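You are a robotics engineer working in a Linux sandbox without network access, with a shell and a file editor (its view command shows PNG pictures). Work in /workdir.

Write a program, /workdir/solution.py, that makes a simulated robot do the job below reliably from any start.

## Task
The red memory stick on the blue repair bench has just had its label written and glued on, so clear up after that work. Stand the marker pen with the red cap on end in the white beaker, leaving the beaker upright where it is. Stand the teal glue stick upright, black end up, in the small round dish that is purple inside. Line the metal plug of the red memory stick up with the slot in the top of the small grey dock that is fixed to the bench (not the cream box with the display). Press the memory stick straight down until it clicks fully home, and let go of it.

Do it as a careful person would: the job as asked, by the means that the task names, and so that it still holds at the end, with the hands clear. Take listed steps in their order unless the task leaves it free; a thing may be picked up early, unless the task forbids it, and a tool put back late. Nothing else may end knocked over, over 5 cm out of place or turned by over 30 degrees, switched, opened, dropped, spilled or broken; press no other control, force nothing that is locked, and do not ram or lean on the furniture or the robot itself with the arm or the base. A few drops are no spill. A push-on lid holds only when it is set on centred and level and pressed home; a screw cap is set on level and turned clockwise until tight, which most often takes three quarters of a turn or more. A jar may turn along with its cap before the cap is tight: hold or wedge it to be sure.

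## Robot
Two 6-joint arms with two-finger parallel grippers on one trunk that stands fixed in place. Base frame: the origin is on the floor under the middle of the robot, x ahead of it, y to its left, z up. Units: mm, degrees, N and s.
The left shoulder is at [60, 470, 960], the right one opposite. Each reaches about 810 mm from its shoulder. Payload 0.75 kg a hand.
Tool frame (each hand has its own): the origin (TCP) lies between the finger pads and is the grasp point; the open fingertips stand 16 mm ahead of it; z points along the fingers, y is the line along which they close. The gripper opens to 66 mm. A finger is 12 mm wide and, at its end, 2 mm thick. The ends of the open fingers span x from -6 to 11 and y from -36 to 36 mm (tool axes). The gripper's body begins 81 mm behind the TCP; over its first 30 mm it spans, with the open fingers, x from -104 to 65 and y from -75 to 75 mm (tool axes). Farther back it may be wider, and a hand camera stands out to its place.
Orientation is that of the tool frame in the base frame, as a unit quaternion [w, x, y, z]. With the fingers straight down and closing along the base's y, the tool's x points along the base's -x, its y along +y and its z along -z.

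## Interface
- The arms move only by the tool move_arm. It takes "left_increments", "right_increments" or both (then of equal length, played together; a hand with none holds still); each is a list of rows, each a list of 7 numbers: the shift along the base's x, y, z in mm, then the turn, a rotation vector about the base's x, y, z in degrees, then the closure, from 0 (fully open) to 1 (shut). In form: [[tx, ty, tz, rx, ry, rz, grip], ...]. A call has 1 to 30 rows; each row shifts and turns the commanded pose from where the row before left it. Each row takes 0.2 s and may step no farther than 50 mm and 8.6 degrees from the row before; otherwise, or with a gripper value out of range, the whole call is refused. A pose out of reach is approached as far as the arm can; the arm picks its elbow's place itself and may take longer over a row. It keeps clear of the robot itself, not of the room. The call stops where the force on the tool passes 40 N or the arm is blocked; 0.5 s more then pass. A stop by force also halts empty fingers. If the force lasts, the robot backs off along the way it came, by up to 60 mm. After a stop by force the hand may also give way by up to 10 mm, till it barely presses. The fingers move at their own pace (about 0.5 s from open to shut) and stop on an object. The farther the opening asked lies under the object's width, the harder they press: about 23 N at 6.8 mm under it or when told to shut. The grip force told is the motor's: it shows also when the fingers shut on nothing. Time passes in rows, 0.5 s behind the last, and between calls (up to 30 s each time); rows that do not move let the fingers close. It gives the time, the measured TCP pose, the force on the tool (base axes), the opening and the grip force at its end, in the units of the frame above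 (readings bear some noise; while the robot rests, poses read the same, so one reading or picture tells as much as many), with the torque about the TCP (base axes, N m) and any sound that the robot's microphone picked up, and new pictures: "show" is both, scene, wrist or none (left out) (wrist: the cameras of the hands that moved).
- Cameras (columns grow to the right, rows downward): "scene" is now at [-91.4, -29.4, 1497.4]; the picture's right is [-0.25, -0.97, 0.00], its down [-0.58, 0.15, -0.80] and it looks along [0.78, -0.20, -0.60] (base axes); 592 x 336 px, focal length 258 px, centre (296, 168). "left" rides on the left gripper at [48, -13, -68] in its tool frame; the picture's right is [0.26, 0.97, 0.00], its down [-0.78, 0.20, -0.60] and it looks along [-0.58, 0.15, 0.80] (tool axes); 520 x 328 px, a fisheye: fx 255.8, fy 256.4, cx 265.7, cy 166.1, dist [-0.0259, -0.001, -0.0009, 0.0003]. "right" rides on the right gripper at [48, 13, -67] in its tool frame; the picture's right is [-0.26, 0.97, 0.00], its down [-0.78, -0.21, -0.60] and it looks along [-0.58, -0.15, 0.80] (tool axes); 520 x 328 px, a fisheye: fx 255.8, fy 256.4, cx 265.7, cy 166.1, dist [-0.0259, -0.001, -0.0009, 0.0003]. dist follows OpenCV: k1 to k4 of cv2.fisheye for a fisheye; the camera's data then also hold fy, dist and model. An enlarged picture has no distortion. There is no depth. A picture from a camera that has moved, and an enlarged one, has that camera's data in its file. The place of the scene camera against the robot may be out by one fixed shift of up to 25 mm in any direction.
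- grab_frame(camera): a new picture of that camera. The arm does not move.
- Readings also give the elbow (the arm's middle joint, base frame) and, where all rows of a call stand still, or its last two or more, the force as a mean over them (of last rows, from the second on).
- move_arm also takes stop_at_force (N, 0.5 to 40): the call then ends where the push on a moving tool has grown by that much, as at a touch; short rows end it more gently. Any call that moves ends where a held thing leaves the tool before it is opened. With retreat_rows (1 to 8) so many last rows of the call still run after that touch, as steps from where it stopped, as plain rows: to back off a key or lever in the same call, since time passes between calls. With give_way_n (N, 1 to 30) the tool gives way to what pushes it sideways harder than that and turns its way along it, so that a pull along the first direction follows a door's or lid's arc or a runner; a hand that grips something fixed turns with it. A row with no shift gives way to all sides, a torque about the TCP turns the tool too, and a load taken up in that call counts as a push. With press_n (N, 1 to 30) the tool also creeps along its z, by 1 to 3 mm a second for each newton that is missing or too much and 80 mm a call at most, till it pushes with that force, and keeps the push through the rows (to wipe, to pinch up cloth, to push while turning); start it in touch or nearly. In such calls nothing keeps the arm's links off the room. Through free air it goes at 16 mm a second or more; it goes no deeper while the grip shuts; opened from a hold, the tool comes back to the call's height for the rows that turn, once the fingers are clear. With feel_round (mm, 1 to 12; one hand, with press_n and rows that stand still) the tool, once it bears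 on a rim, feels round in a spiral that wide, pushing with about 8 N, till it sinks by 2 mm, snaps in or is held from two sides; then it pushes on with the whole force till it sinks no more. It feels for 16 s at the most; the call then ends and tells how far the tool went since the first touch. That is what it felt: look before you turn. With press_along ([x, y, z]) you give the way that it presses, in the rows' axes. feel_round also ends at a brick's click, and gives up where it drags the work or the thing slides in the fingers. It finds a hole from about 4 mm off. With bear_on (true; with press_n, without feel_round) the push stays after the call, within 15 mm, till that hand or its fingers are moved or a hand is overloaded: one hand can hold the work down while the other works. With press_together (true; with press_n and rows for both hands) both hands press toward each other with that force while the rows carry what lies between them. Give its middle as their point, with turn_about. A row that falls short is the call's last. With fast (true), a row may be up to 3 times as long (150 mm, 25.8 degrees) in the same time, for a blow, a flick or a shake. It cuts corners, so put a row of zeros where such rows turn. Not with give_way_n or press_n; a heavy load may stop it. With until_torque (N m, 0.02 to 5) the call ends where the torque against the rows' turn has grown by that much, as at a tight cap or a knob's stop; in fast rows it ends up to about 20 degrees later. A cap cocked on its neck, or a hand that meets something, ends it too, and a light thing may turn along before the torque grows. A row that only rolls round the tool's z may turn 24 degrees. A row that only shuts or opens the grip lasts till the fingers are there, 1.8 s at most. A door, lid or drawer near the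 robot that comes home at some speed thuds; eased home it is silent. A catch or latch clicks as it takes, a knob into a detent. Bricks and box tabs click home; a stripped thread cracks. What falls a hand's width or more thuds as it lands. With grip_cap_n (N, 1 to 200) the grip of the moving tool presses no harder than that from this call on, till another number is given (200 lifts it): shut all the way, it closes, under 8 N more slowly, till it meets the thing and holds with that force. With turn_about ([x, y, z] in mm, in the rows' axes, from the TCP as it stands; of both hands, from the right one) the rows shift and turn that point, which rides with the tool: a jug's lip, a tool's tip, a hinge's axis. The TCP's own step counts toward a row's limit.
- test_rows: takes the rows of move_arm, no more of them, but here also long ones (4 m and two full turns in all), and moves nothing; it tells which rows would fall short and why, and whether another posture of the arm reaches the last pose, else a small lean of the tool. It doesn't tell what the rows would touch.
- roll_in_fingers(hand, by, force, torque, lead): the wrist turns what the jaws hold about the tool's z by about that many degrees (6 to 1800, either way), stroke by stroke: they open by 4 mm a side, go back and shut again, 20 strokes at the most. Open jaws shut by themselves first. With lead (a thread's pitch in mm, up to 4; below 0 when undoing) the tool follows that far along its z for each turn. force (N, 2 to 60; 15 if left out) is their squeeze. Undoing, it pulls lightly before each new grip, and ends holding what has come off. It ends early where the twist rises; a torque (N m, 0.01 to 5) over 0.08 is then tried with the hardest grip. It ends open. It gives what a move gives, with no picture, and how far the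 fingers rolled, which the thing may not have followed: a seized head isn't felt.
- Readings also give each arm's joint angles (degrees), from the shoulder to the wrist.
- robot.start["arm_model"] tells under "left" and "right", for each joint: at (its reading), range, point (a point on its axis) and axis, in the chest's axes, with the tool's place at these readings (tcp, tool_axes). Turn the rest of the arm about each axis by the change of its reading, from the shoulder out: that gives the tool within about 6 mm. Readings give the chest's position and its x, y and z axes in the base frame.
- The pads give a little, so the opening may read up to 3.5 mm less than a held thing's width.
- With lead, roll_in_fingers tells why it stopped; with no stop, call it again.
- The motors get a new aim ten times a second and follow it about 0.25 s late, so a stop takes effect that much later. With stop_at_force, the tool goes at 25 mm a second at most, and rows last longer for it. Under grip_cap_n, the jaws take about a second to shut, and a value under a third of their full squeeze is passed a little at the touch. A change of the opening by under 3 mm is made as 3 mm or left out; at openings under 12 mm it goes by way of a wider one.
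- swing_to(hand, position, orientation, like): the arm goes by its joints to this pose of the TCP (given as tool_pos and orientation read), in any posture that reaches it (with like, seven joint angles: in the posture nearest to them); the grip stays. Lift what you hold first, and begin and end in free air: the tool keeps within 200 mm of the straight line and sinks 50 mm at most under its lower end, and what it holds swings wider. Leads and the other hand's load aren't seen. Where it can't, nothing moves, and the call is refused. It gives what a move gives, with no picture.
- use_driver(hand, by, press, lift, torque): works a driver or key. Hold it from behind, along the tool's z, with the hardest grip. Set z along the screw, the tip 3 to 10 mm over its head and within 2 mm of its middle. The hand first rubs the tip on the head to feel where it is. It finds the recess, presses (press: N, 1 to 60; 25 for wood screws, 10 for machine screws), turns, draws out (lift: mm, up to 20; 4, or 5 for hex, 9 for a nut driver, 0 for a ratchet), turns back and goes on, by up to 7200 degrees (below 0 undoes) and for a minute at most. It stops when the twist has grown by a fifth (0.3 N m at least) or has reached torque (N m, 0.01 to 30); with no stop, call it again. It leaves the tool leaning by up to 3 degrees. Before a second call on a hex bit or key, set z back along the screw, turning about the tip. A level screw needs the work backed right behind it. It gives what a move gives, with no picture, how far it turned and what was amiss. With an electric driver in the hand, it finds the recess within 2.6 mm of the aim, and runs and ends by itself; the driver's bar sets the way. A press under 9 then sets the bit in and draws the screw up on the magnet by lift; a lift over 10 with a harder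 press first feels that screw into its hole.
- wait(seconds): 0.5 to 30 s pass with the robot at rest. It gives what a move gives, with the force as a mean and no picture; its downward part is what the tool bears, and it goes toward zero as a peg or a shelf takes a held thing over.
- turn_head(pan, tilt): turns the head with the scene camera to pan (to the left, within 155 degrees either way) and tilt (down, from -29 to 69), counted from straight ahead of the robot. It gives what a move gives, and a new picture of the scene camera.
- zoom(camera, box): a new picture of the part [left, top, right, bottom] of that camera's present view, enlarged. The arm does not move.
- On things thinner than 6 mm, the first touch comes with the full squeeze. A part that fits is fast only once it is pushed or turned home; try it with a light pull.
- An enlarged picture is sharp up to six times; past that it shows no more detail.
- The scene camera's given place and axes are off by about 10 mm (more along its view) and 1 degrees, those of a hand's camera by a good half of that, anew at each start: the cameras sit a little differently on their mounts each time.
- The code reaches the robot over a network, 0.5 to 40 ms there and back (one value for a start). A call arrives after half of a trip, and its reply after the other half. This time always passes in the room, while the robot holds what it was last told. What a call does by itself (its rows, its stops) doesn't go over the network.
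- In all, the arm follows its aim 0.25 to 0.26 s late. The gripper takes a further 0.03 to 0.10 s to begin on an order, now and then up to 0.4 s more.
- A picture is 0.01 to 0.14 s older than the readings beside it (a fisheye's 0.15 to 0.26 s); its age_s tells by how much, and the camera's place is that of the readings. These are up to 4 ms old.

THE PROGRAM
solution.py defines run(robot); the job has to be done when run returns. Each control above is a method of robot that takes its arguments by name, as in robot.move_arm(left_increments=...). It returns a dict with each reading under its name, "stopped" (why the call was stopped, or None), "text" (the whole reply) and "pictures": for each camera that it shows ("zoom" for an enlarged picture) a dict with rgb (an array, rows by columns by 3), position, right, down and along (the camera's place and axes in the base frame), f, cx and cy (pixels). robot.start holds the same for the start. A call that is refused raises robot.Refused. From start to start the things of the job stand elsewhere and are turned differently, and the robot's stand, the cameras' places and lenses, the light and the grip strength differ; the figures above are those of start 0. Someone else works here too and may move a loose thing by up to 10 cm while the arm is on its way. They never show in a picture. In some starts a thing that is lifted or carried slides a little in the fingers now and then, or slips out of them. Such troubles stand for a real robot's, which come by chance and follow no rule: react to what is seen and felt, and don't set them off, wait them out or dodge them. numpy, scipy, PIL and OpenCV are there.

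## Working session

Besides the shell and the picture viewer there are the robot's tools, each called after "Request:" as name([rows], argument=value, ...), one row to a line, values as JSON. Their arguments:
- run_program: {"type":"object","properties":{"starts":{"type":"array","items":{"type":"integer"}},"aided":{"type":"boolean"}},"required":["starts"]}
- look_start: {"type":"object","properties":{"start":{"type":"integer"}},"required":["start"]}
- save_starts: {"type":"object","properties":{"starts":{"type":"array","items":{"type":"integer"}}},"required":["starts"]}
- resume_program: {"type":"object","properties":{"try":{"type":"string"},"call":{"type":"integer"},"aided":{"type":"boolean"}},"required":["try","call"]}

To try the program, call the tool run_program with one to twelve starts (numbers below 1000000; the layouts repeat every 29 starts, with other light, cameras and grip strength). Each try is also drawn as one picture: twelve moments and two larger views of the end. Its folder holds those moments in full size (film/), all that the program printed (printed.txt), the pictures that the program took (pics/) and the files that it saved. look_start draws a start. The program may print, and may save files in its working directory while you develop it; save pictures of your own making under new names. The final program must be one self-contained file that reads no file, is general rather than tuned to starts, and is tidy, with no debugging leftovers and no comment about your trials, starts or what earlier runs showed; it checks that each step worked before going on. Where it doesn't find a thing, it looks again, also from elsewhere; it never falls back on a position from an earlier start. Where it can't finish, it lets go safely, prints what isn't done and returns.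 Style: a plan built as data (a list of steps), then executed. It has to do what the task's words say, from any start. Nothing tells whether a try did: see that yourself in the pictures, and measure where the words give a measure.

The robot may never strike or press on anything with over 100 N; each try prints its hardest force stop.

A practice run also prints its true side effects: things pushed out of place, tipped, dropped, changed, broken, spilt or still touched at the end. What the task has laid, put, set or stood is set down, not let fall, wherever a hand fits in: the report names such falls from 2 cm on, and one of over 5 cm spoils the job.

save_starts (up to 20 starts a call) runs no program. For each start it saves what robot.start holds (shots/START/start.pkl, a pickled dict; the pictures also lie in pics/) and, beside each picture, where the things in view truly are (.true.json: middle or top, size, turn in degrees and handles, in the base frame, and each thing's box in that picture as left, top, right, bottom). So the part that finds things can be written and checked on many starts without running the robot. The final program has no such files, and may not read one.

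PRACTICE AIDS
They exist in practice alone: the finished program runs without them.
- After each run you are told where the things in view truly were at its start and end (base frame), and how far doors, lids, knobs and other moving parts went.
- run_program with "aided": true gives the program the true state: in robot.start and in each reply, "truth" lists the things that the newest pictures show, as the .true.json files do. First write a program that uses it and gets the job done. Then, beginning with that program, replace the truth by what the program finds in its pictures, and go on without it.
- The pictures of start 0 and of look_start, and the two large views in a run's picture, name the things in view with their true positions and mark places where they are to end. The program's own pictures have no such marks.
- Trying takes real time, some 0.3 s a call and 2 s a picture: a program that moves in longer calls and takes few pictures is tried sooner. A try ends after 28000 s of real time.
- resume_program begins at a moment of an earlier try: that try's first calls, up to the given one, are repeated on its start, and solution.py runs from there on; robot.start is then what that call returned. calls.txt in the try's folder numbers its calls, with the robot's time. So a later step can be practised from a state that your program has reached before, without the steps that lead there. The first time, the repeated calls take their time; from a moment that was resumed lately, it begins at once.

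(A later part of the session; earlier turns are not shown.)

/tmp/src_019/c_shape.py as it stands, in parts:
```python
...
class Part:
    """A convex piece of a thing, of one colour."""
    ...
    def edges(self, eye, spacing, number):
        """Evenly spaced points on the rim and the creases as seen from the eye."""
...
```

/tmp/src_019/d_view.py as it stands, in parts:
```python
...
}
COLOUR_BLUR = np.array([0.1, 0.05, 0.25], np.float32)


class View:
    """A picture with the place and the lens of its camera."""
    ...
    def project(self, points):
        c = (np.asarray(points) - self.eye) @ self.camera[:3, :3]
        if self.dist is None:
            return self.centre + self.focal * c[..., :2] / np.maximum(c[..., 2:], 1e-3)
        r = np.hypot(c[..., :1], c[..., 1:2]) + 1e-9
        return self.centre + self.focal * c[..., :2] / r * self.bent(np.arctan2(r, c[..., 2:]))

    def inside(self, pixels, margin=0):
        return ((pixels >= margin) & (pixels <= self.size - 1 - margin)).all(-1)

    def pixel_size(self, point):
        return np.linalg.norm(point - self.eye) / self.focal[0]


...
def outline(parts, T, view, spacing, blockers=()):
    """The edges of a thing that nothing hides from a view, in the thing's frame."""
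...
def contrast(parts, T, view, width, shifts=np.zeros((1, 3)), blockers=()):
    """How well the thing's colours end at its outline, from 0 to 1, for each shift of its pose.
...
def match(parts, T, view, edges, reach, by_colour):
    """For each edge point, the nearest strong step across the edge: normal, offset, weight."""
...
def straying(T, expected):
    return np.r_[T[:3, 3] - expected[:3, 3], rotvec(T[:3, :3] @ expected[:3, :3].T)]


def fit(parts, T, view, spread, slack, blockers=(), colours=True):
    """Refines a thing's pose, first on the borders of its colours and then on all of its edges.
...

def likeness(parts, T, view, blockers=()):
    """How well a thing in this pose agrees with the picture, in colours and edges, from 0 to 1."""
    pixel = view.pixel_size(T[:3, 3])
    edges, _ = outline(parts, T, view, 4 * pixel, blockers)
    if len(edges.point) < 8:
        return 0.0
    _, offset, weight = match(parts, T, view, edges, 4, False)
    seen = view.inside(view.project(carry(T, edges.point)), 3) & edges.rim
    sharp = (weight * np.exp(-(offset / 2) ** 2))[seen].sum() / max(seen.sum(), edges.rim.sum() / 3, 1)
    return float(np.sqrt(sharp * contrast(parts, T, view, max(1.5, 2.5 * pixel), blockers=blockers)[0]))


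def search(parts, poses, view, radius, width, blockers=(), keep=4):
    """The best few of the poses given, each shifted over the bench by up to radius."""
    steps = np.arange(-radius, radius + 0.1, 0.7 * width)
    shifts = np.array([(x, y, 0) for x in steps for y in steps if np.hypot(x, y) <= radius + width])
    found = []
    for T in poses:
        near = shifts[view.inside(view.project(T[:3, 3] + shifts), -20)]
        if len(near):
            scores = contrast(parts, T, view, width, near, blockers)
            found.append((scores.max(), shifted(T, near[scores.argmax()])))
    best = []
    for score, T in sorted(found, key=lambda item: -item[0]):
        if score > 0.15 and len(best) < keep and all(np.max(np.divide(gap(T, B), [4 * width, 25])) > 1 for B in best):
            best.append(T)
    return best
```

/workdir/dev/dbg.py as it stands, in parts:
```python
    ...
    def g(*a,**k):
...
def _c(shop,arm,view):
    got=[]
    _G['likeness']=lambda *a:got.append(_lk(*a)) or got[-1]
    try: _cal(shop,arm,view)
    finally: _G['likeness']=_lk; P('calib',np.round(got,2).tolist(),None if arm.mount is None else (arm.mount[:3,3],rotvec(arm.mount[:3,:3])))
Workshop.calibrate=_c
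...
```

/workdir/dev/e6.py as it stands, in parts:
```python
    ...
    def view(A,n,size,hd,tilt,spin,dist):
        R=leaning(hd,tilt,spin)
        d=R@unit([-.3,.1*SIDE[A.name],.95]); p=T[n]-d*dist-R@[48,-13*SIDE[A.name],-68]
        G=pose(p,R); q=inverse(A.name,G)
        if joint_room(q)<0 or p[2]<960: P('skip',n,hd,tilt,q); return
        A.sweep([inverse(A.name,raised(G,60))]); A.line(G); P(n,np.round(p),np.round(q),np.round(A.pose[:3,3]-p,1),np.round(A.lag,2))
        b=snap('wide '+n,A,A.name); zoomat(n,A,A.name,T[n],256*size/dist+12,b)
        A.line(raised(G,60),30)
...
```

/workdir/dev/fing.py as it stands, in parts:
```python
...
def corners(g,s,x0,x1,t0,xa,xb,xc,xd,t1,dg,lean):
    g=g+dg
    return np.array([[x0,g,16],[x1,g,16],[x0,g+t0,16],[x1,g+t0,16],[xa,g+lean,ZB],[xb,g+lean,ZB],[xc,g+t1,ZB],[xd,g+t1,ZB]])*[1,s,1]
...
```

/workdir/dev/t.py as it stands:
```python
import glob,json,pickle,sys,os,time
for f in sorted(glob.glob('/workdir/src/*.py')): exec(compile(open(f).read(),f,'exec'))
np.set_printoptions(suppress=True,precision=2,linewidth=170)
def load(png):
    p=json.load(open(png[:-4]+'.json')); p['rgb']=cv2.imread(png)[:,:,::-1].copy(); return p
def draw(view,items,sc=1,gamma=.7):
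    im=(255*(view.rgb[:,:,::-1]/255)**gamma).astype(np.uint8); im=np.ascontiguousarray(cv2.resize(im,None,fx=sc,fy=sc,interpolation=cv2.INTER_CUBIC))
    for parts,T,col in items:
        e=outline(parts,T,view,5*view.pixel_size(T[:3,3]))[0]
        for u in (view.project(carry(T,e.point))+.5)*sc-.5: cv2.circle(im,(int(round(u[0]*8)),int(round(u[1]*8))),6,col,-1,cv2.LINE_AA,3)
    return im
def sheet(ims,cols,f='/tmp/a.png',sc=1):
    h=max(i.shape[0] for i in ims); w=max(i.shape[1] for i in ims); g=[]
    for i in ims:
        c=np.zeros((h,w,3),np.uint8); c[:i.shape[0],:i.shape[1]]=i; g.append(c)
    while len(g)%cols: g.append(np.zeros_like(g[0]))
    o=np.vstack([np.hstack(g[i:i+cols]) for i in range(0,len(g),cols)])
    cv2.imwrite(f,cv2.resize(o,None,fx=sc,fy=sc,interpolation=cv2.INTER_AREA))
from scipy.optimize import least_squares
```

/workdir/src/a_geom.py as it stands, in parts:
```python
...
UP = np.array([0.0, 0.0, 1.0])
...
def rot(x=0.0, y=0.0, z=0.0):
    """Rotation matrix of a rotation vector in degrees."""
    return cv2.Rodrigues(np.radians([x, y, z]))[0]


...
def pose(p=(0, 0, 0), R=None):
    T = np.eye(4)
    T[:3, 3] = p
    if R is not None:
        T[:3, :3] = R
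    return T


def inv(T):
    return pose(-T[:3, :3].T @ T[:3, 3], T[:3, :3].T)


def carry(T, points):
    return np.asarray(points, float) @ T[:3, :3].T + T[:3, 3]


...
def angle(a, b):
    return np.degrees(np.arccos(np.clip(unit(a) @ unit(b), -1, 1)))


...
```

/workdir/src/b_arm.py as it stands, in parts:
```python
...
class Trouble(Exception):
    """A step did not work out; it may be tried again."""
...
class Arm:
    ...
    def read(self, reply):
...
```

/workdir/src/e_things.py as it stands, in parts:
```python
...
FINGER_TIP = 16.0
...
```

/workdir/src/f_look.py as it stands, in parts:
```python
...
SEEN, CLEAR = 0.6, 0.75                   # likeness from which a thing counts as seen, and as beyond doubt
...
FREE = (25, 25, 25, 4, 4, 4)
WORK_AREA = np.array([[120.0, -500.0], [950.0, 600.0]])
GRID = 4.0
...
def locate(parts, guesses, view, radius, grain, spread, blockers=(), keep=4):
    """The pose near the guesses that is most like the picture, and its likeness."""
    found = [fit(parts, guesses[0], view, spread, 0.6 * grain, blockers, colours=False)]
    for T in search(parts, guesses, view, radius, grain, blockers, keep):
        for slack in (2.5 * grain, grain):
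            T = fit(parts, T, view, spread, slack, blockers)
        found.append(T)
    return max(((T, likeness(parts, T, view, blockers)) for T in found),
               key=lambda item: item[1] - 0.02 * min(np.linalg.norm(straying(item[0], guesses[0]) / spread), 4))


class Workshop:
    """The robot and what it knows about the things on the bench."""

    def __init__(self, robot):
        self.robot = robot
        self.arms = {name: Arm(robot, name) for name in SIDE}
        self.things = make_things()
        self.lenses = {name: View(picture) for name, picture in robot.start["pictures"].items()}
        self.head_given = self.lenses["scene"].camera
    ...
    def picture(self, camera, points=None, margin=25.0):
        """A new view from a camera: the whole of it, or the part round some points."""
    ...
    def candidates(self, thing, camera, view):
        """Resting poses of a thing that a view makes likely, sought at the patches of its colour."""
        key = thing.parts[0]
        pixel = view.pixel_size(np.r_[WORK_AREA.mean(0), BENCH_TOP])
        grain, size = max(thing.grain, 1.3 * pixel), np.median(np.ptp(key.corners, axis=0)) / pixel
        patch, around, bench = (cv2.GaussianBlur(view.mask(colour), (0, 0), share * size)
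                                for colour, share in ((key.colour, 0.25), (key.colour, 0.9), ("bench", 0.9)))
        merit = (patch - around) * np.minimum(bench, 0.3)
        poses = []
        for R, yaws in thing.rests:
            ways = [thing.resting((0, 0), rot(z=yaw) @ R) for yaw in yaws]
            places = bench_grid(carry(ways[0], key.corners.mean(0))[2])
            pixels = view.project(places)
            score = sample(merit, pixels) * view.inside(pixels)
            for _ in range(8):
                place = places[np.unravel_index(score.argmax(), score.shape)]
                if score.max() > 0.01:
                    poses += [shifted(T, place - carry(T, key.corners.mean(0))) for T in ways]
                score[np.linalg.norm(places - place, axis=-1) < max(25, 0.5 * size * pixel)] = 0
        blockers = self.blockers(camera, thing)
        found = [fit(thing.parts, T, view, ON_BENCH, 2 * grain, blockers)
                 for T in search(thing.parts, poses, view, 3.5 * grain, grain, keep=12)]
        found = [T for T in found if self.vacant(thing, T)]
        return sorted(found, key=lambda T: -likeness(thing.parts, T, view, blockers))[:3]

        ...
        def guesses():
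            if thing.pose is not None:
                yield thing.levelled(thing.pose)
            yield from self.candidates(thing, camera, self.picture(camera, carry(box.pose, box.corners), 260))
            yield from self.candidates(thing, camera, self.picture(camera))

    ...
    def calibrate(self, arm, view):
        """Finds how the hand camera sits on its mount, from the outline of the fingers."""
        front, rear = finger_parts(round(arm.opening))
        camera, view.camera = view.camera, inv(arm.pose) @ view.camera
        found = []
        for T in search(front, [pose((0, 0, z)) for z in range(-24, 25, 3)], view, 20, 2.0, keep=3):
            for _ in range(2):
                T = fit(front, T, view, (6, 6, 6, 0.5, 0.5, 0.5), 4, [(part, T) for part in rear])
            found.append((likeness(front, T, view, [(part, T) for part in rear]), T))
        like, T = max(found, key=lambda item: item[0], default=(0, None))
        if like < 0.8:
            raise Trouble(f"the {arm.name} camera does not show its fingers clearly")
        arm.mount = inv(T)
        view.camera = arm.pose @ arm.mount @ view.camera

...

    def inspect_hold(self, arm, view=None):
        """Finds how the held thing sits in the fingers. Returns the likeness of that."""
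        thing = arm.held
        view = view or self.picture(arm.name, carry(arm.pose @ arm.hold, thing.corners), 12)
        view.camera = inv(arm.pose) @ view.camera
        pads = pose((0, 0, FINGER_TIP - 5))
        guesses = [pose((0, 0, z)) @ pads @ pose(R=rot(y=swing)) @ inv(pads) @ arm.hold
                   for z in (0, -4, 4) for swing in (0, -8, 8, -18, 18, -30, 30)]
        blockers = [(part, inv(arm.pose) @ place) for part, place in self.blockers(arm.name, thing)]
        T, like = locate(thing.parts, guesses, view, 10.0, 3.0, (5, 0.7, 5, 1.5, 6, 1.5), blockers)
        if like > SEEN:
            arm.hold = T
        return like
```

View /tmp/a.png

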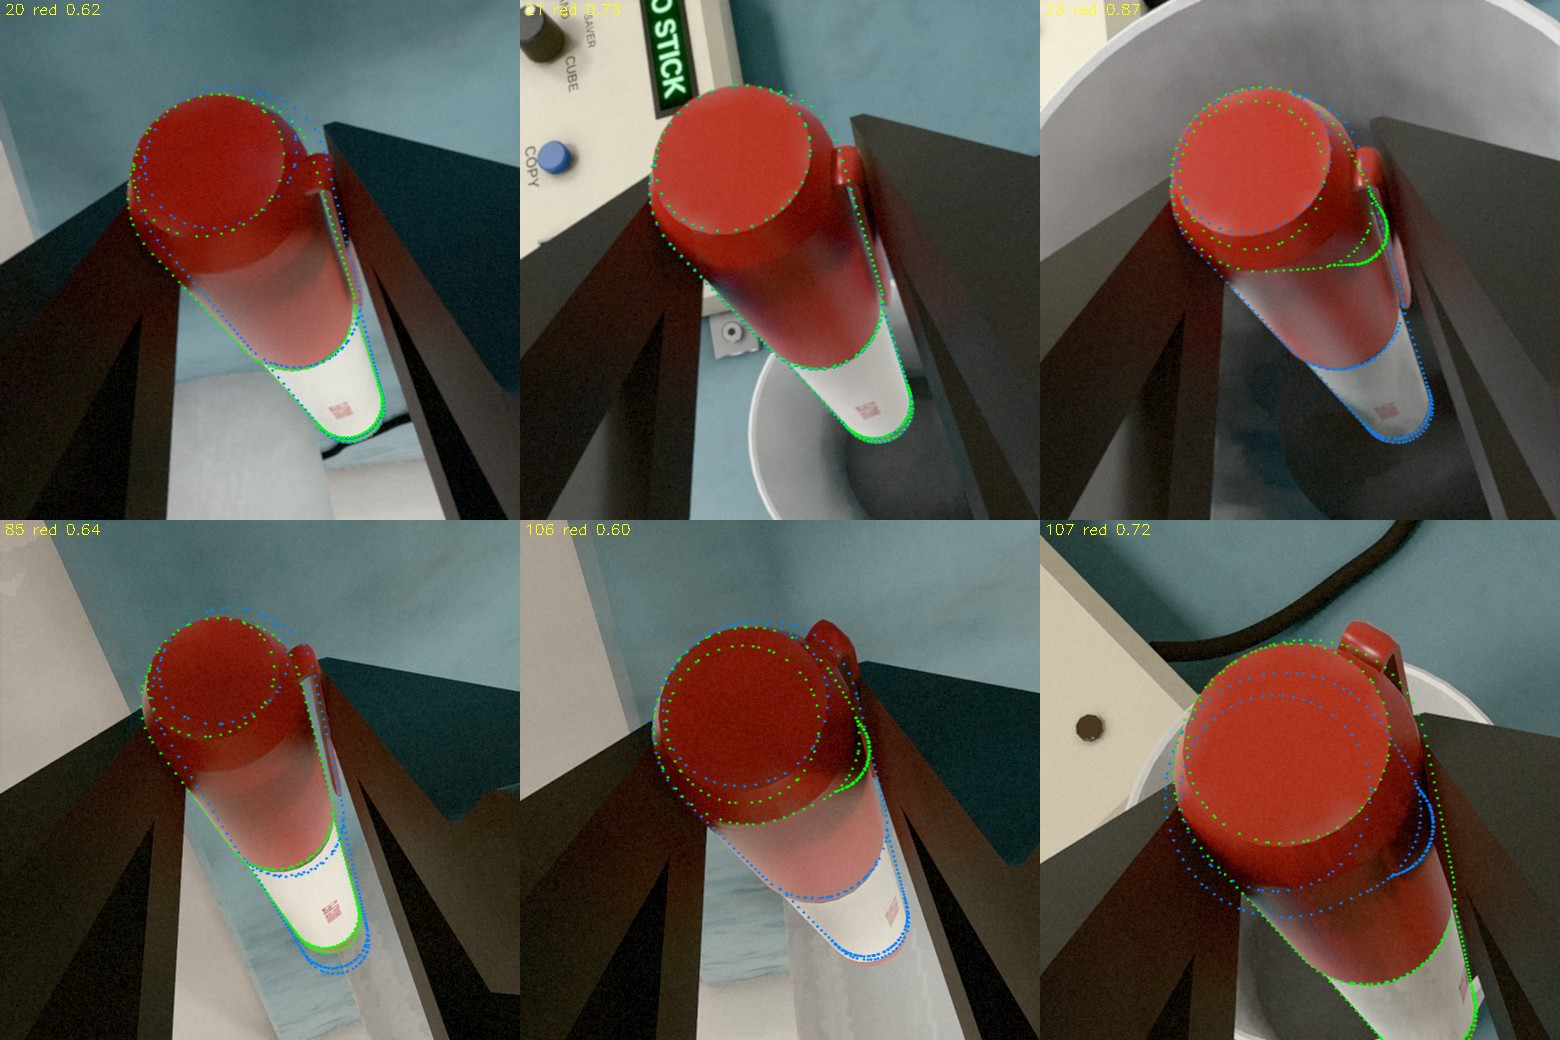

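```bash
cd /workdir; cat > dev/holds.py <<'E'
exec(open('/workdir/dev/t.py').read())
def loadpk(f):
    d=pickle.load(open(f,'rb'))
    rgb=cv2.imdecode(d['png'],1)
    v=View(dict(rgb=rgb,f=d['focal'][0],fy=d['focal'][1],cx=d['centre'][0]+.5,cy=d['centre'][1]+.5,model='fisheye' if d['dist'] is not None else None,dist=d['dist']),d['camera'])
    d['view']=v; d['parts']=[Part(c,p) for c,p in d['parts']]; d['blockers']=[(Part(c,p),B) for (c,p),B in d['blockers']]
    return d
def kind(d): return {('red',3):'pen',('teal',3):'glue',('red',2):'stick',('grey',2):'dock'}.get((d['parts'][0][0] if isinstance(d['parts'][0],tuple) else d['parts'][0].colour,len(d['parts'])))
def files(k,hold=True):
    out=[]
    for f in sorted(glob.glob('/workdir/runs/0[12]*/v*.pkl')):
        d=pickle.load(open(f,'rb'))
        if kind(d)==k and (d['args'][2][1]<1)==hold: out.append(f)
    return out
def nums(parts,T,view,blockers):
    pixel=view.pixel_size(T[:3,3]); edges,_=outline(parts,T,view,4*pixel,blockers)
    if len(edges.point)<8: return 0,0,0
    _,offset,weight=match(parts,T,view,edges,4,False); P=carry(T,edges.point)
    seen=view.inside(view.project(P),3); ln=seen*4*pixel/np.linalg.norm(P-view.eye,axis=1)*view.focal[0]
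    m=weight*np.exp(-(offset/2)**2)
    return (m*ln*edges.rim).sum()/max((ln*edges.rim).sum(),1),contrast(parts,T,view,max(1.5,2.5*pixel),blockers=blockers)[0],(ln*edges.rim).sum()
if __name__=='__main__':
  for f in files('pen'):
    d=loadpk(f); parts,view,bl=d['parts'],d['view'],d['blockers']; radius,grain,spread=d['args']; g=d['guesses']
    found=[fit(parts,g[0],view,spread,.6*grain,bl,colours=False)]
    for T in search(parts,g,view,radius,grain,bl,4):
        for slack in (2.5*grain,grain): T=fit(parts,T,view,spread,slack,bl)
        found.append(T)
    print(f[14:-4],'%2.0f'%angle(g[0][:3,2]*np.sign(g[0][2,2]),UP),' | '.join('%4.0f s%.2f c%.2f L%4.0f'%(straying(T,g[0])[4],*nums(parts,T,view,bl)) for T in found),flush=True)
E
python3 dev/holds.py
```

```text
019_start30/v021 59    0 s0.78 c0.62 L 917 |   29 s0.40 c0.54 L 361 |   23 s0.59 c0.51 L 542 |    0 s0.78 c0.62 L 924 |    0 s0.78 c0.62 L 925
019_start30/v022 59    1 s0.85 c0.58 L 758 |   24 s0.60 c0.49 L 437 |  -38 s0.25 c0.41 L 781 |    2 s0.82 c0.56 L 774 |  -18 s0.38 c0.49 L 798
019_start35/v012 55   -0 s0.77 c0.66 L 741 |   -2 s0.69 c0.63 L 780 |   30 s0.00 c0.00 L   0 |   -1 s0.88 c0.63 L 670 |  -26 s0.47 c0.46 L 520
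019_start35/v013 55   -0 s0.87 c0.53 L 673 |    0 s0.87 c0.53 L 709 |   18 s0.00 c0.00 L   0 |  -24 s0.49 c0.43 L 535 |   -1 s0.92 c0.56 L 609
019_start35/v024 55    0 s0.93 c0.59 L 944 |   29 s0.62 c0.63 L 653 |  -26 s0.40 c0.59 L 662 |  -10 s0.47 c0.46 L 840 |    0 s0.93 c0.59 L 943
019_start35/v025 54   -0 s0.88 c0.64 L 969 |  -17 s0.32 c0.51 L 877 |   17 s0.53 c0.54 L 770 |   -0 s0.88 c0.64 L 969 |   25 s0.64 c0.71 L 629
019_start37/v012 60    0 s0.39 c0.52 L 822 |   26 s0.47 c0.47 L 554 |    1 s0.70 c0.64 L1054 |    1 s0.69 c0.65 L1054 |  -23 s0.40 c0.36 L1090
019_start37/v013 59    0 s0.69 c0.65 L 990 |   31 s0.37 c0.44 L 445 |    0 s0.61 c0.60 L1017 |   17 s0.31 c0.73 L 407 |   24 s0.45 c0.52 L 581
019_start43/v013 65    0 s0.87 c0.51 L1119 |    0 s0.86 c0.50 L1119 |   17 s0.41 c0.39 L 941 |  -18 s0.24 c0.48 L 863 |  -28 s0.19 c0.29 L 782
019_start43/v014 65    0 s0.77 c0.65 L1100 |    0 s0.82 c0.66 L1162 |   32 s0.39 c0.72 L 356 |   27 s0.50 c0.30 L 629 |   -9 s0.45 c0.48 L 805
019_start46/v012 60   -1 s0.78 c0.74 L 899 |   23 s0.52 c0.59 L 486 |   -2 s0.84 c0.78 L 926 |   17 s0.27 c0.23 L 666 |   19 s0.25 c0.62 L 341
019_start46/v013 62   -0 s0.82 c0.68 L 942 |    1 s0.79 c0.73 L 942 |   25 s0.37 c0.55 L 517 |   15 s0.36 c0.54 L 694 |    1 s0.80 c0.73 L 947
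019_start48/v012 60   -1 s0.89 c0.63 L 755 |   33 s0.66 c0.69 L 520 |  -20 s0.27 c0.68 L 688 |   -4 s0.56 c0.39 L 790 |   11 s0.56 c0.60 L 682
019_start48/v013 61    0 s0.92 c0.80 L 776 |   33 s0.64 c0.74 L 551 |    0 s0.92 c0.80 L 776 |  -19 s0.32 c0.55 L 718 |   24 s0.50 c0.64 L 560
019_start50/v021 65   -0 s0.89 c0.67 L 955 |   -0 s0.89 c0.66 L 958 |   32 s0.40 c0.60 L 627 |   -7 s0.50 c0.52 L 892 |   -0 s0.89 c0.66 L 961
019_start50/v022 65    0 s0.87 c0.66 L 944 |    0 s0.87 c0.66 L 944 |   33 s0.43 c0.64 L 657 |   15 s0.40 c0.48 L 860 |   -5 s0.49 c0.53 L 937
019_start51/v012 65   -1 s0.92 c0.79 L 802 |   -0 s0.92 c0.73 L 793 |   34 s0.55 c0.68 L 575 |    5 s0.61 c0.62 L 710 |  -10 s0.37 c0.61 L 805
019_start51/v013 66    0 s0.91 c0.48 L 792 |   27 s0.47 c0.37 L 635 |    0 s0.91 c0.48 L 792 |  -27 s0.26 c0.37 L 752 |  -11 s0.38 c0.33 L 789
020_start31/v020 59   -1 s0.93 c0.75 L 794 |   33 s0.59 c0.77 L 575 |   -1 s0.93 c0.75 L 794 |   -7 s0.57 c0.54 L 824 |  -11 s0.37 c0.49 L 813
020_start31/v021 60   -0 s0.90 c0.68 L 781 |   34 s0.58 c0.85 L 522 |   -0 s0.90 c0.68 L 788 |   -1 s0.68 c0.71 L 790 |   24 s0.50 c0.67 L 608
020_start31/v023 60   -0 s0.89 c0.87 L 494 |   -0 s0.89 c0.87 L 494 |   -0 s0.88 c0.87 L 489 |   -0 s0.89 c0.87 L 487 |   33 s0.59 c0.82 L 497
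020_start33/v020 55    1 s0.64 c0.44 L1236 |   32 s0.31 c0.55 L 660 |    0 s0.80 c0.46 L1242 |   11 s0.36 c0.44 L 991 |  -11 s0.42 c0.38 L1162
020_start33/v021 55   -0 s0.89 c0.51 L1247 |   29 s0.29 c0.68 L 583 |   -3 s0.58 c0.48 L1177 |   -0 s0.89 c0.54 L1252 |  -23 s0.33 c0.41 L1096
020_start33/v023 55   -0 s0.87 c0.62 L1278 |   32 s0.24 c0.30 L 433 |   -0 s0.86 c0.64 L1279 |   18 s0.19 c0.63 L 370 |  -26 s0.47 c0.34 L1036
020_start33/v025 56    3 s0.75 c0.62 L 445 |   12 s0.30 c0.63 L 485 |   12 s0.67 c0.66 L 382 |  -13 s0.82 c0.41 L 378 |   30 s0.22 c0.76 L 523
020_start36/v014 65   -1 s0.93 c0.99 L 532 |   -1 s0.94 c0.92 L 529 |   -2 s0.92 c0.95 L 538 |   36 s0.48 c0.51 L 574 |   10 s0.55 c0.68 L 483
020_start36/v015 66    1 s0.89 c0.80 L 544 |    1 s0.89 c0.82 L 544 |   25 s0.52 c0.68 L 451 |   15 s0.59 c0.73 L 463 |    0 s0.88 c0.84 L 543
020_start36/v017 66    0 s0.86 c0.81 L 400 |   37 s0.53 c0.77 L 437 |    8 s0.71 c0.85 L 400 |    0 s0.88 c0.81 L 407 |    0 s0.87 c0.82 L 400
020_start38/v061 55   -0 s0.76 c0.47 L1215 |   30 s0.30 c0.56 L 520 |   30 s0.26 c0.42 L 357 |   -2 s0.46 c0.45 L 974 |  -18 s0.19 c0.42 L 915
020_start38/v062 55    0 s0.80 c0.41 L1242 |   30 s0.22 c0.60 L 347 |   31 s0.50 c0.52 L 528 |   -1 s0.40 c0.39 L1102 |  -11 s0.25 c0.31 L 695
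020_start38/v063 55    0 s0.78 c0.45 L1184 |   30 s0.22 c0.61 L 333 |   31 s0.51 c0.48 L 527 |   -1 s0.40 c0.42 L1117 |  -19 s0.22 c0.34 L 884
020_start38/v064 55   -1 s0.82 c0.52 L1225 |   31 s0.19 c0.40 L 385 |   -1 s0.82 c0.49 L1182 |  -17 s0.30 c0.39 L1155 |   -4 s0.59 c0.44 L1157
020_start38/v085 55    0 s0.44 c0.44 L1173 |   34 s0.45 c0.46 L 629 |    3 s0.85 c0.47 L1031 |  -15 s0.17 c0.38 L 922 |  -26 s0.19 c0.28 L 766
020_start38/v106 45   -0 s0.72 c0.26 L1152 |   16 s0.59 c0.64 L 621 |   -2 s0.39 c0.26 L1105 |  -22 s0.19 c0.30 L 963 |  -32 s0.17 c0.30 L 684
020_start38/v107 29   -1 s0.29 c0.29 L 646 |  -15 s0.71 c0.69 L 886 |  -15 s0.71 c0.69 L 892 |    0 s0.23 c0.63 L 438 |   11 s0.47 c0.57 L 939
020_start38/v109 44   -0 s0.83 c0.62 L 880 |   16 s0.56 c0.68 L 522 |   -0 s0.82 c0.61 L 875 |  -29 s0.40 c0.22 L 718 |   27 s0.32 c0.45 L 883
020_start38/v111 44    0 s0.41 c0.69 L 451 |  -24 s0.75 c0.71 L 289 |    2 s0.71 c0.68 L 389 |   35 s0.23 c0.31 L 290 |   -1 s0.14 c0.28 L 242
020_start40/v014 55   -0 s0.93 c0.71 L 888 |   -0 s0.93 c0.71 L 888 |   18 s0.44 c0.60 L 719 |  -17 s0.31 c0.64 L 760 |   28 s0.63 c0.62 L 599
020_start40/v015 55   -0 s0.89 c0.67 L 874 |   -0 s0.89 c0.72 L 858 |   28 s0.65 c0.72 L 607 |   18 s0.50 c0.58 L 728 |  -18 s0.30 c0.52 L 985
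020_start40/v017 55   -0 s0.89 c0.83 L 575 |   -0 s0.89 c0.83 L 596 |   -0 s0.88 c0.83 L 575 |   21 s0.51 c0.78 L 559 |   29 s0.64 c0.80 L 598
020_start42/v020 55    0 s0.74 c0.50 L1225 |   29 s0.23 c0.58 L 405 |   17 s0.13 c0.62 L 367 |   27 s0.47 c0.53 L 711 |    0 s0.82 c0.42 L1128
020_start42/v021 55    0 s0.76 c0.67 L1211 |   -0 s0.77 c0.63 L1172 |   30 s0.30 c0.43 L 516 |   26 s0.50 c0.60 L 642 |    9 s0.41 c0.40 L 989
020_start42/v023 55    1 s0.59 c0.62 L 503 |   -2 s0.90 c0.52 L 431 |   20 s0.77 c1.00 L 345 |  -18 s0.67 c0.47 L 497 |   31 s0.48 c0.60 L 511
020_start42/v024 35   -0 s0.62 c0.82 L 474 |  -14 s0.62 c0.68 L 578 |   22 s0.37 c0.53 L 764 |   21 s0.24 c0.65 L 444 |    4 s0.06 c0.28 L 233
020_start46/v017 60   -1 s0.76 c0.74 L 911 |   -2 s0.85 c0.77 L 946 |   22 s0.53 c0.60 L 512 |  -27 s0.29 c0.38 L1144 |   11 s0.40 c0.54 L 892
020_start46/v018 62    0 s0.82 c0.71 L 944 |    1 s0.76 c0.74 L 904 |   25 s0.37 c0.62 L 531 |   31 s0.39 c0.63 L 377 |   14 s0.42 c0.51 L 789
020_start46/v020 60    1 s0.61 c0.68 L 460 |   10 s0.76 c0.76 L 401 |  -20 s0.64 c0.85 L 372 |    1 s0.85 c0.68 L 447 |   28 s0.63 c0.82 L 341
020_start50/v021 70   -0 s0.92 c0.68 L 934 |   -0 s0.92 c0.69 L 934 |  -15 s0.27 c0.36 L 919 |   26 s0.34 c0.48 L 623 |   -7 s0.51 c0.45 L 956
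020_start50/v022 70   -0 s0.92 c0.63 L 928 |   -0 s0.92 c0.63 L 928 |   27 s0.37 c0.51 L 583 |  -13 s0.50 c0.54 L 786 |  -10 s0.54 c0.59 L 808
020_start50/v023 70    0 s0.92 c0.67 L 950 |    0 s0.93 c0.70 L 895 |  -14 s0.32 c0.39 L 966 |   -7 s0.53 c0.44 L 921 |   17 s0.49 c0.48 L 770
020_start50/v037 65   -0 s0.69 c0.64 L1051 |   -1 s0.79 c0.64 L1012 |   -1 s0.79 c0.63 L1012 |   25 s0.49 c0.32 L 707 |   18 s0.47 c0.35 L 796
020_start50/v038 66    1 s0.69 c0.68 L1073 |    1 s0.68 c0.69 L1068 |    1 s0.69 c0.68 L1080 |   21 s0.37 c0.43 L 789 |   22 s0.45 c0.42 L 622
020_start50/v040 65    1 s0.68 c0.62 L 360 |  -10 s0.86 c0.51 L 299 |   17 s0.72 c0.88 L 279 |  -35 s0.63 c0.80 L 272 |   28 s0.33 c0.84 L 373
020_start50/v041 48   -2 s0.68 c0.65 L 423 |  -24 s0.84 c0.75 L 446 |   -4 s0.67 c0.76 L 414 |    2 s0.68 c0.74 L 399 |   30 s0.44 c0.59 L 530
020_start50/v042 73   -1 s0.87 c0.48 L 259 |  -10 s0.79 c0.35 L 224 |   25 s0.81 c0.81 L 208 |   10 s0.75 c0.57 L 297 |  -31 s0.49 c0.78 L 267
```

```bash
cd /workdir; python3 - <<'E'
def sub(f,a,b):
    s=open(f).read(); assert s.count(a)==1,(f,a,s.count(a)); open(f,'w').write(s.replace(a,b))
s=open('src/d_view.py').read()
a=s.index('def likeness('); b=s.index('def search(')
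s=s[:a]+'''def likeness(parts, T, view, blockers=(), handicap=0.0):
    """How well a thing in this pose agrees with the picture, in colours and edges, from 0 to 1.

    Also the weight of evidence for it, which grows with the length of outline that agrees.
    """
    pixel = view.pixel_size(T[:3, 3])
    edges, _ = outline(parts, T, view, 4 * pixel, blockers)
    if len(edges.point) < 8:
        return Fit(T, 0.0, -np.inf)
    _, offset, weight = match(parts, T, view, edges, 4, False)
    points = carry(T, edges.point)
    seen = view.inside(view.project(points), 3) & edges.rim
    sharp = (weight * np.exp(-(offset / 2) ** 2))[seen]
    colour = contrast(parts, T, view, max(1.5, 2.5 * pixel), blockers=blockers)[0]
    length = pixel / np.linalg.norm(points[seen] - view.eye, axis=1)
    return Fit(T, np.sqrt(colour * sharp.sum() / max(seen.sum(), edges.rim.sum() / 3, 1)),
               np.sqrt(colour) * (length * (sharp - 0.35 - handicap)).sum())


'''+s[b:]
s=s.replace('''COLOUR_BLUR = np.array([0.1, 0.05, 0.25], np.float32)
''','''COLOUR_BLUR = np.array([0.1, 0.05, 0.25], np.float32)

Fit = namedtuple("Fit", "pose like evidence")
''')
open('src/d_view.py','w').write(s)
sub('src/f_look.py','''    return max(((T, likeness(parts, T, view, blockers)) for T in found),
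               key=lambda item: item[1] - 0.02 * min(np.linalg.norm(straying(item[0], guesses[0]) / spread), 4))
''','''    handicaps = [0.03 * min(np.linalg.norm(straying(T, guesses[0]) / spread), 4) for T in found]
    fits = [likeness(parts, T, view, blockers, handicap) for T, handicap in zip(found, handicaps)]
    return max(fits, key=lambda one: one.evidence)[:2]
''')
sub('src/f_look.py','-likeness(thing.parts, T, view, blockers))[:3]','-likeness(thing.parts, T, view, blockers).like)[:3]')
sub('src/f_look.py','''            found.append((likeness(front, T, view, [(part, T) for part in rear]), T))
        like, T = max(found, key=lambda item: item[0], default=(0, None))
        if like < 0.8:
            raise Trouble(f"the {arm.name} camera does not show its fingers clearly")
        arm.mount = inv(T)
''','''            found.append(likeness(front, T, view, [(part, T) for part in rear]))
        best = max(found, key=lambda one: one.like, default=None)
        if best is None or best.like < CLEAR:
            raise Trouble(f"the {arm.name} camera does not show its fingers clearly")
        arm.mount = inv(best.pose)
''')
s=open('src/f_look.py').read()
a=s.index('    def inspect_hold(')
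s=s[:a]+'''    def inspect_hold(self, arm, view=None):
        """Finds how the held thing sits in the fingers. Returns the likeness of that."""
        thing = arm.held
        view = view or self.picture(arm.name, carry(arm.pose @ arm.hold, thing.corners), 20)
        view.camera = inv(arm.pose) @ view.camera
        blockers = [(part, inv(arm.pose) @ place)
                    for part, place in self.blockers(arm.name, thing, self.things["beaker"])]
        T, like = locate(thing.parts, slides(arm.hold), view, 4.5, 3.0, IN_FINGERS, blockers, keep=6)
        if like > 0.5:
            arm.hold = T
        return like
'''
s=s.replace('''WORK_AREA =''','''IN_FINGERS = (7, 0.7, 7, 1.5, 8, 1.5)
WORK_AREA =''',1)
s=s.replace('''class Workshop:''','''def slides(hold):
    """The poses that a held thing may have slid into: along its axis and about the pads."""
    pads = pose((0, 0, FINGER_TIP - 5))
    return [pads @ pose(R=rot(y=swing)) @ inv(pads) @ hold @ pose((0, 0, along))
            for along in (0, -5, 5, -11, 11, -18, 18) for swing in (0, -7, 7, -15, 15, -24, 24, -35, 35)]


class Workshop:''')
open('src/f_look.py','w').write(s)
s=open('dev/dbg.py').read()
s=s.replace("np.round(got,2).tolist()","[round(g.like,2) for g in got]")
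open('dev/dbg.py','w').write(s)
E
cat > dev/holds2.py <<'E'
exec(open('/workdir/dev/holds.py').read().split("if __name__")[0])
rng=np.random.default_rng(1); pads=pose((0,0,11))
for k in sys.argv[1:]:
  res=[]
  fs=files(k); 
  for f in fs[::max(1,len(fs)//30)]:
    d=loadpk(f); parts,view=d['parts'],d['view']; bl=[b for b in d['blockers'] if not(b[0].colour=='white' and len(b[0].corners)==64 and b[0].corners[:,0].max()>30)]
    T0,l0=locate(parts,slides(d['guesses'][0]),view,4.5,3.0,IN_FINGERS,bl,keep=6); out=[]
    L=np.ptp(np.vstack([p.corners for p in parts])[:,2]); ends=[[0,0,-L/2],[0,0,L/2]]
    for i in range(4):
        al,sw=rng.uniform(-1,1)*(16 if k!='stick' else 8),rng.uniform(-1,1)*25
        G=pads@pose(R=rot(y=sw))@inv(pads)@T0@pose((0,0,al)); t=time.time()
        T,l=locate(parts,slides(G),view,4.5,3.0,IN_FINGERS,bl,keep=6); e=np.linalg.norm(carry(T,ends)-carry(T0,ends),axis=1).max(); res.append((e,l))
        out.append('%3.0f/%3.0f e%4.1f %.2f'%(al,sw,e,l))
    e0=np.linalg.norm(carry(T0,ends)-carry(d['T'],ends),axis=1).max()
    if e0>2 or l0<.55 or max(r[0] for r in res[-4:])>4: print(f[14:-4],'old %.2f new %.2f d%.1f |'%(d['like'],l0,e0),' | '.join(out),flush=True)
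  res=np.array(res); print(k,len(res),'err pct',np.percentile(res[:,0],[50,80,90,95]),'bad accepted',((res[:,0]>5)&(res[:,1]>.5)).sum(),'rejected',(res[:,1]<=.5).sum(),'t',time.time()-t)
E
(python3 dev/holds2.py pen > /tmp/h1.txt &  python3 dev/holds2.py glue stick > /tmp/h2.txt; wait); cat /tmp/h1.txt /tmp/h2.txt
```

```text
019_start35/v013 old 0.72 new 0.68 d3.3 |  15/ 11 e 3.4 0.71 |   1/-11 e 0.0 0.68 | -11/ 23 e 2.7 0.71 |   1/-19 e 2.4 0.71
019_start48/v012 old 0.75 new 0.75 d0.0 | -13/  7 e74.8 0.67 |  -4/ 11 e 0.9 0.69 |   5/ -3 e68.3 0.77 |  12/  7 e 0.9 0.69
020_start31/v023 old 0.88 new 0.71 d1.4 |  -4/ 24 e 6.0 0.72 |   4/ 10 e 5.9 0.72 |   1/-10 e 5.3 0.72 |  -3/ 22 e 6.0 0.72
020_start33/v025 old 0.68 new 0.54 d7.1 |  -4/ 13 e54.9 0.49 | -15/ -3 e 6.7 0.42 |  -4/ -1 e 6.0 0.41 | -12/-14 e 1.0 0.55
020_start38/v061 old 0.61 new 0.61 d0.0 | -11/ 11 e 1.8 0.64 |  -7/-18 e21.3 0.42 | -15/-16 e 1.8 0.63 | -10/  2 e 1.8 0.63
020_start38/v062 old 0.58 new 0.57 d0.0 |  -2/ 23 e79.1 0.60 |  15/ 15 e 7.4 0.43 |   5/ 17 e73.2 0.55 |  14/-24 e50.2 0.34
020_start38/v063 old 0.60 new 0.61 d0.0 | -12/ -7 e 2.0 0.60 | -13/  5 e17.0 0.37 |  -8/-12 e 7.8 0.42 |  -7/-20 e42.1 0.26
020_start38/v085 old 0.64 new 0.43 d4.5 | -15/-21 e 4.5 0.64 |  -9/ -4 e 4.5 0.64 |  -1/ 19 e 4.5 0.64 |  -6/-24 e 4.5 0.64
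020_start38/v106 old 0.60 new 0.44 d40.2 |  10/-22 e48.4 0.22 | -13/ 23 e40.5 0.63 |   8/ -8 e41.2 0.61 | -12/ -6 e40.7 0.63
020_start38/v111 old 0.70 new 0.63 d5.1 |   5/ 10 e37.5 0.61 | -11/-24 e 2.0 0.59 | -14/ 23 e61.9 0.60 |   5/ 22 e37.7 0.71
020_start40/v017 old 0.85 new 0.63 d0.8 |   4/-12 e 4.0 0.56 |  -3/ 22 e 0.0 0.63 |   5/  4 e 8.8 0.59 | -14/-22 e 8.7 0.58
020_start42/v020 old 0.62 new 0.59 d1.7 |  -9/-18 e 7.0 0.44 |  15/-25 e23.7 0.42 |  -4/-22 e 6.9 0.43 |   4/-23 e 6.9 0.43
020_start42/v023 old 0.87 new 0.65 d46.7 |   8/-19 e 0.1 0.65 |  10/ 17 e 0.1 0.65 | -10/  6 e 0.0 0.65 | -10/-13 e 0.1 0.65
020_start42/v024 old 0.72 new 0.76 d48.5 |  -0/  1 e 0.1 0.76 |  -1/  2 e 0.1 0.78 |  -9/ 14 e 0.0 0.76 |  -7/ 21 e 0.0 0.77
020_start46/v018 old 0.77 new 0.75 d2.3 |  11/-22 e 2.3 0.77 |  10/ 16 e 2.4 0.77 |  14/  8 e 2.3 0.77 | -11/ -3 e 2.3 0.77
020_start46/v020 old 0.76 new 0.68 d5.5 |  -2/  7 e 0.1 0.68 |  -4/  9 e 0.1 0.68 |  -9/ -7 e 0.0 0.68 |   1/ -4 e 0.1 0.68
020_start50/v040 old 0.79 new 0.58 d39.8 |  16/ 11 e 0.1 0.58 |  12/-23 e 0.3 0.60 |   6/ -3 e 3.0 0.61 |  -3/ 10 e 0.9 0.55
020_start50/v041 old 0.80 new 0.80 d12.7 |  -6/  1 e 0.1 0.81 |  -8/ -5 e 0.2 0.81 |   1/-17 e 0.0 0.80 |  -7/ -4 e 0.1 0.81
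020_start50/v042 old 0.81 new 0.64 d41.9 |  -1/ 15 e 0.1 0.63 |   5/  3 e 0.1 0.63 |  12/-15 e 0.1 0.63 | -13/ -5 e 0.1 0.63
pen 220 err pct [ 0.06  2.14  6.93 40.53] bad accepted 16 rejected 14 t 0.5602371692657471
019_start30/v033 old 0.75 new 0.75 d0.6 |   0/ 23 e 8.6 0.69 | -11/ 22 e 0.0 0.75 |  -6/ -4 e 0.0 0.75 |  10/ -5 e 8.5 0.69
019_start30/v034 old 0.76 new 0.76 d0.0 |   2/-24 e 6.6 0.72 |   8/  2 e 8.9 0.67 |  -5/ 14 e 6.7 0.72 |  -6/ -2 e 6.6 0.72
019_start43/v025 old 0.68 new 0.68 d0.0 | -11/ 16 e 6.8 0.64 |   6/ 14 e 6.5 0.61 | -10/ 15 e 6.8 0.64 | -10/-21 e 0.0 0.68
019_start43/v026 old 0.67 new 0.67 d0.0 |  11/ 18 e 8.3 0.59 |  12/ -1 e 3.7 0.67 |  -7/-25 e 4.1 0.65 |   5/ 11 e 3.9 0.66
019_start46/v025 old 0.73 new 0.73 d0.0 |  13/ -4 e 8.4 0.64 |   3/-24 e 4.0 0.70 |   6/ 21 e 8.4 0.64 |  10/ 19 e 8.4 0.64
020_start31/v164 old 0.80 new 0.77 d3.0 |   0/ 14 e 2.9 0.81 |  -7/ 13 e 2.9 0.81 |   1/-18 e 2.9 0.81 |  15/ -5 e 2.9 0.81
020_start33/v162 old 0.78 new 0.77 d2.1 |  -4/ 24 e 2.1 0.79 |   4/ 10 e 2.1 0.79 |   1/-10 e 2.1 0.78 |  -3/ 22 e 2.1 0.79
020_start38/v148 old 0.80 new 0.70 d6.3 |  -2/ 23 e 6.3 0.80 |  15/ 15 e 6.3 0.80 |   5/ 17 e 6.3 0.79 |  14/-24 e 6.3 0.80
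020_start38/v149 old 0.67 new 0.65 d5.2 | -12/ -7 e 3.3 0.69 | -13/  5 e 3.3 0.69 |  -8/-12 e 4.0 0.67 |  -7/-20 e 4.0 0.67
020_start38/v151 old 0.71 new 0.70 d3.3 |   8/  8 e 5.6 0.62 |   3/-23 e 3.3 0.71 |  -2/  9 e 5.0 0.63 | -11/ -6 e 3.3 0.71
020_start46/v157 old 0.73 new 0.69 d3.8 |  -0/  1 e 0.4 0.68 |  -1/  2 e 0.2 0.69 |  -9/ 14 e 0.2 0.69 |  -7/ 21 e 0.2 0.69
020_start50/v178 old 0.80 new 0.80 d0.0 |  11/-22 e 2.7 0.68 |  10/ 16 e 2.5 0.69 |  14/  8 e 3.7 0.72 | -11/ -3 e12.6 0.68
glue 192 err pct [0.12 2.48 4.93 6.7 ] bad accepted 20 rejected 0 t 0.9522421360015869
stick 140 err pct [0.03 0.08 0.38 0.55] bad accepted 0 rejected 0 t 0.5726771354675293
```

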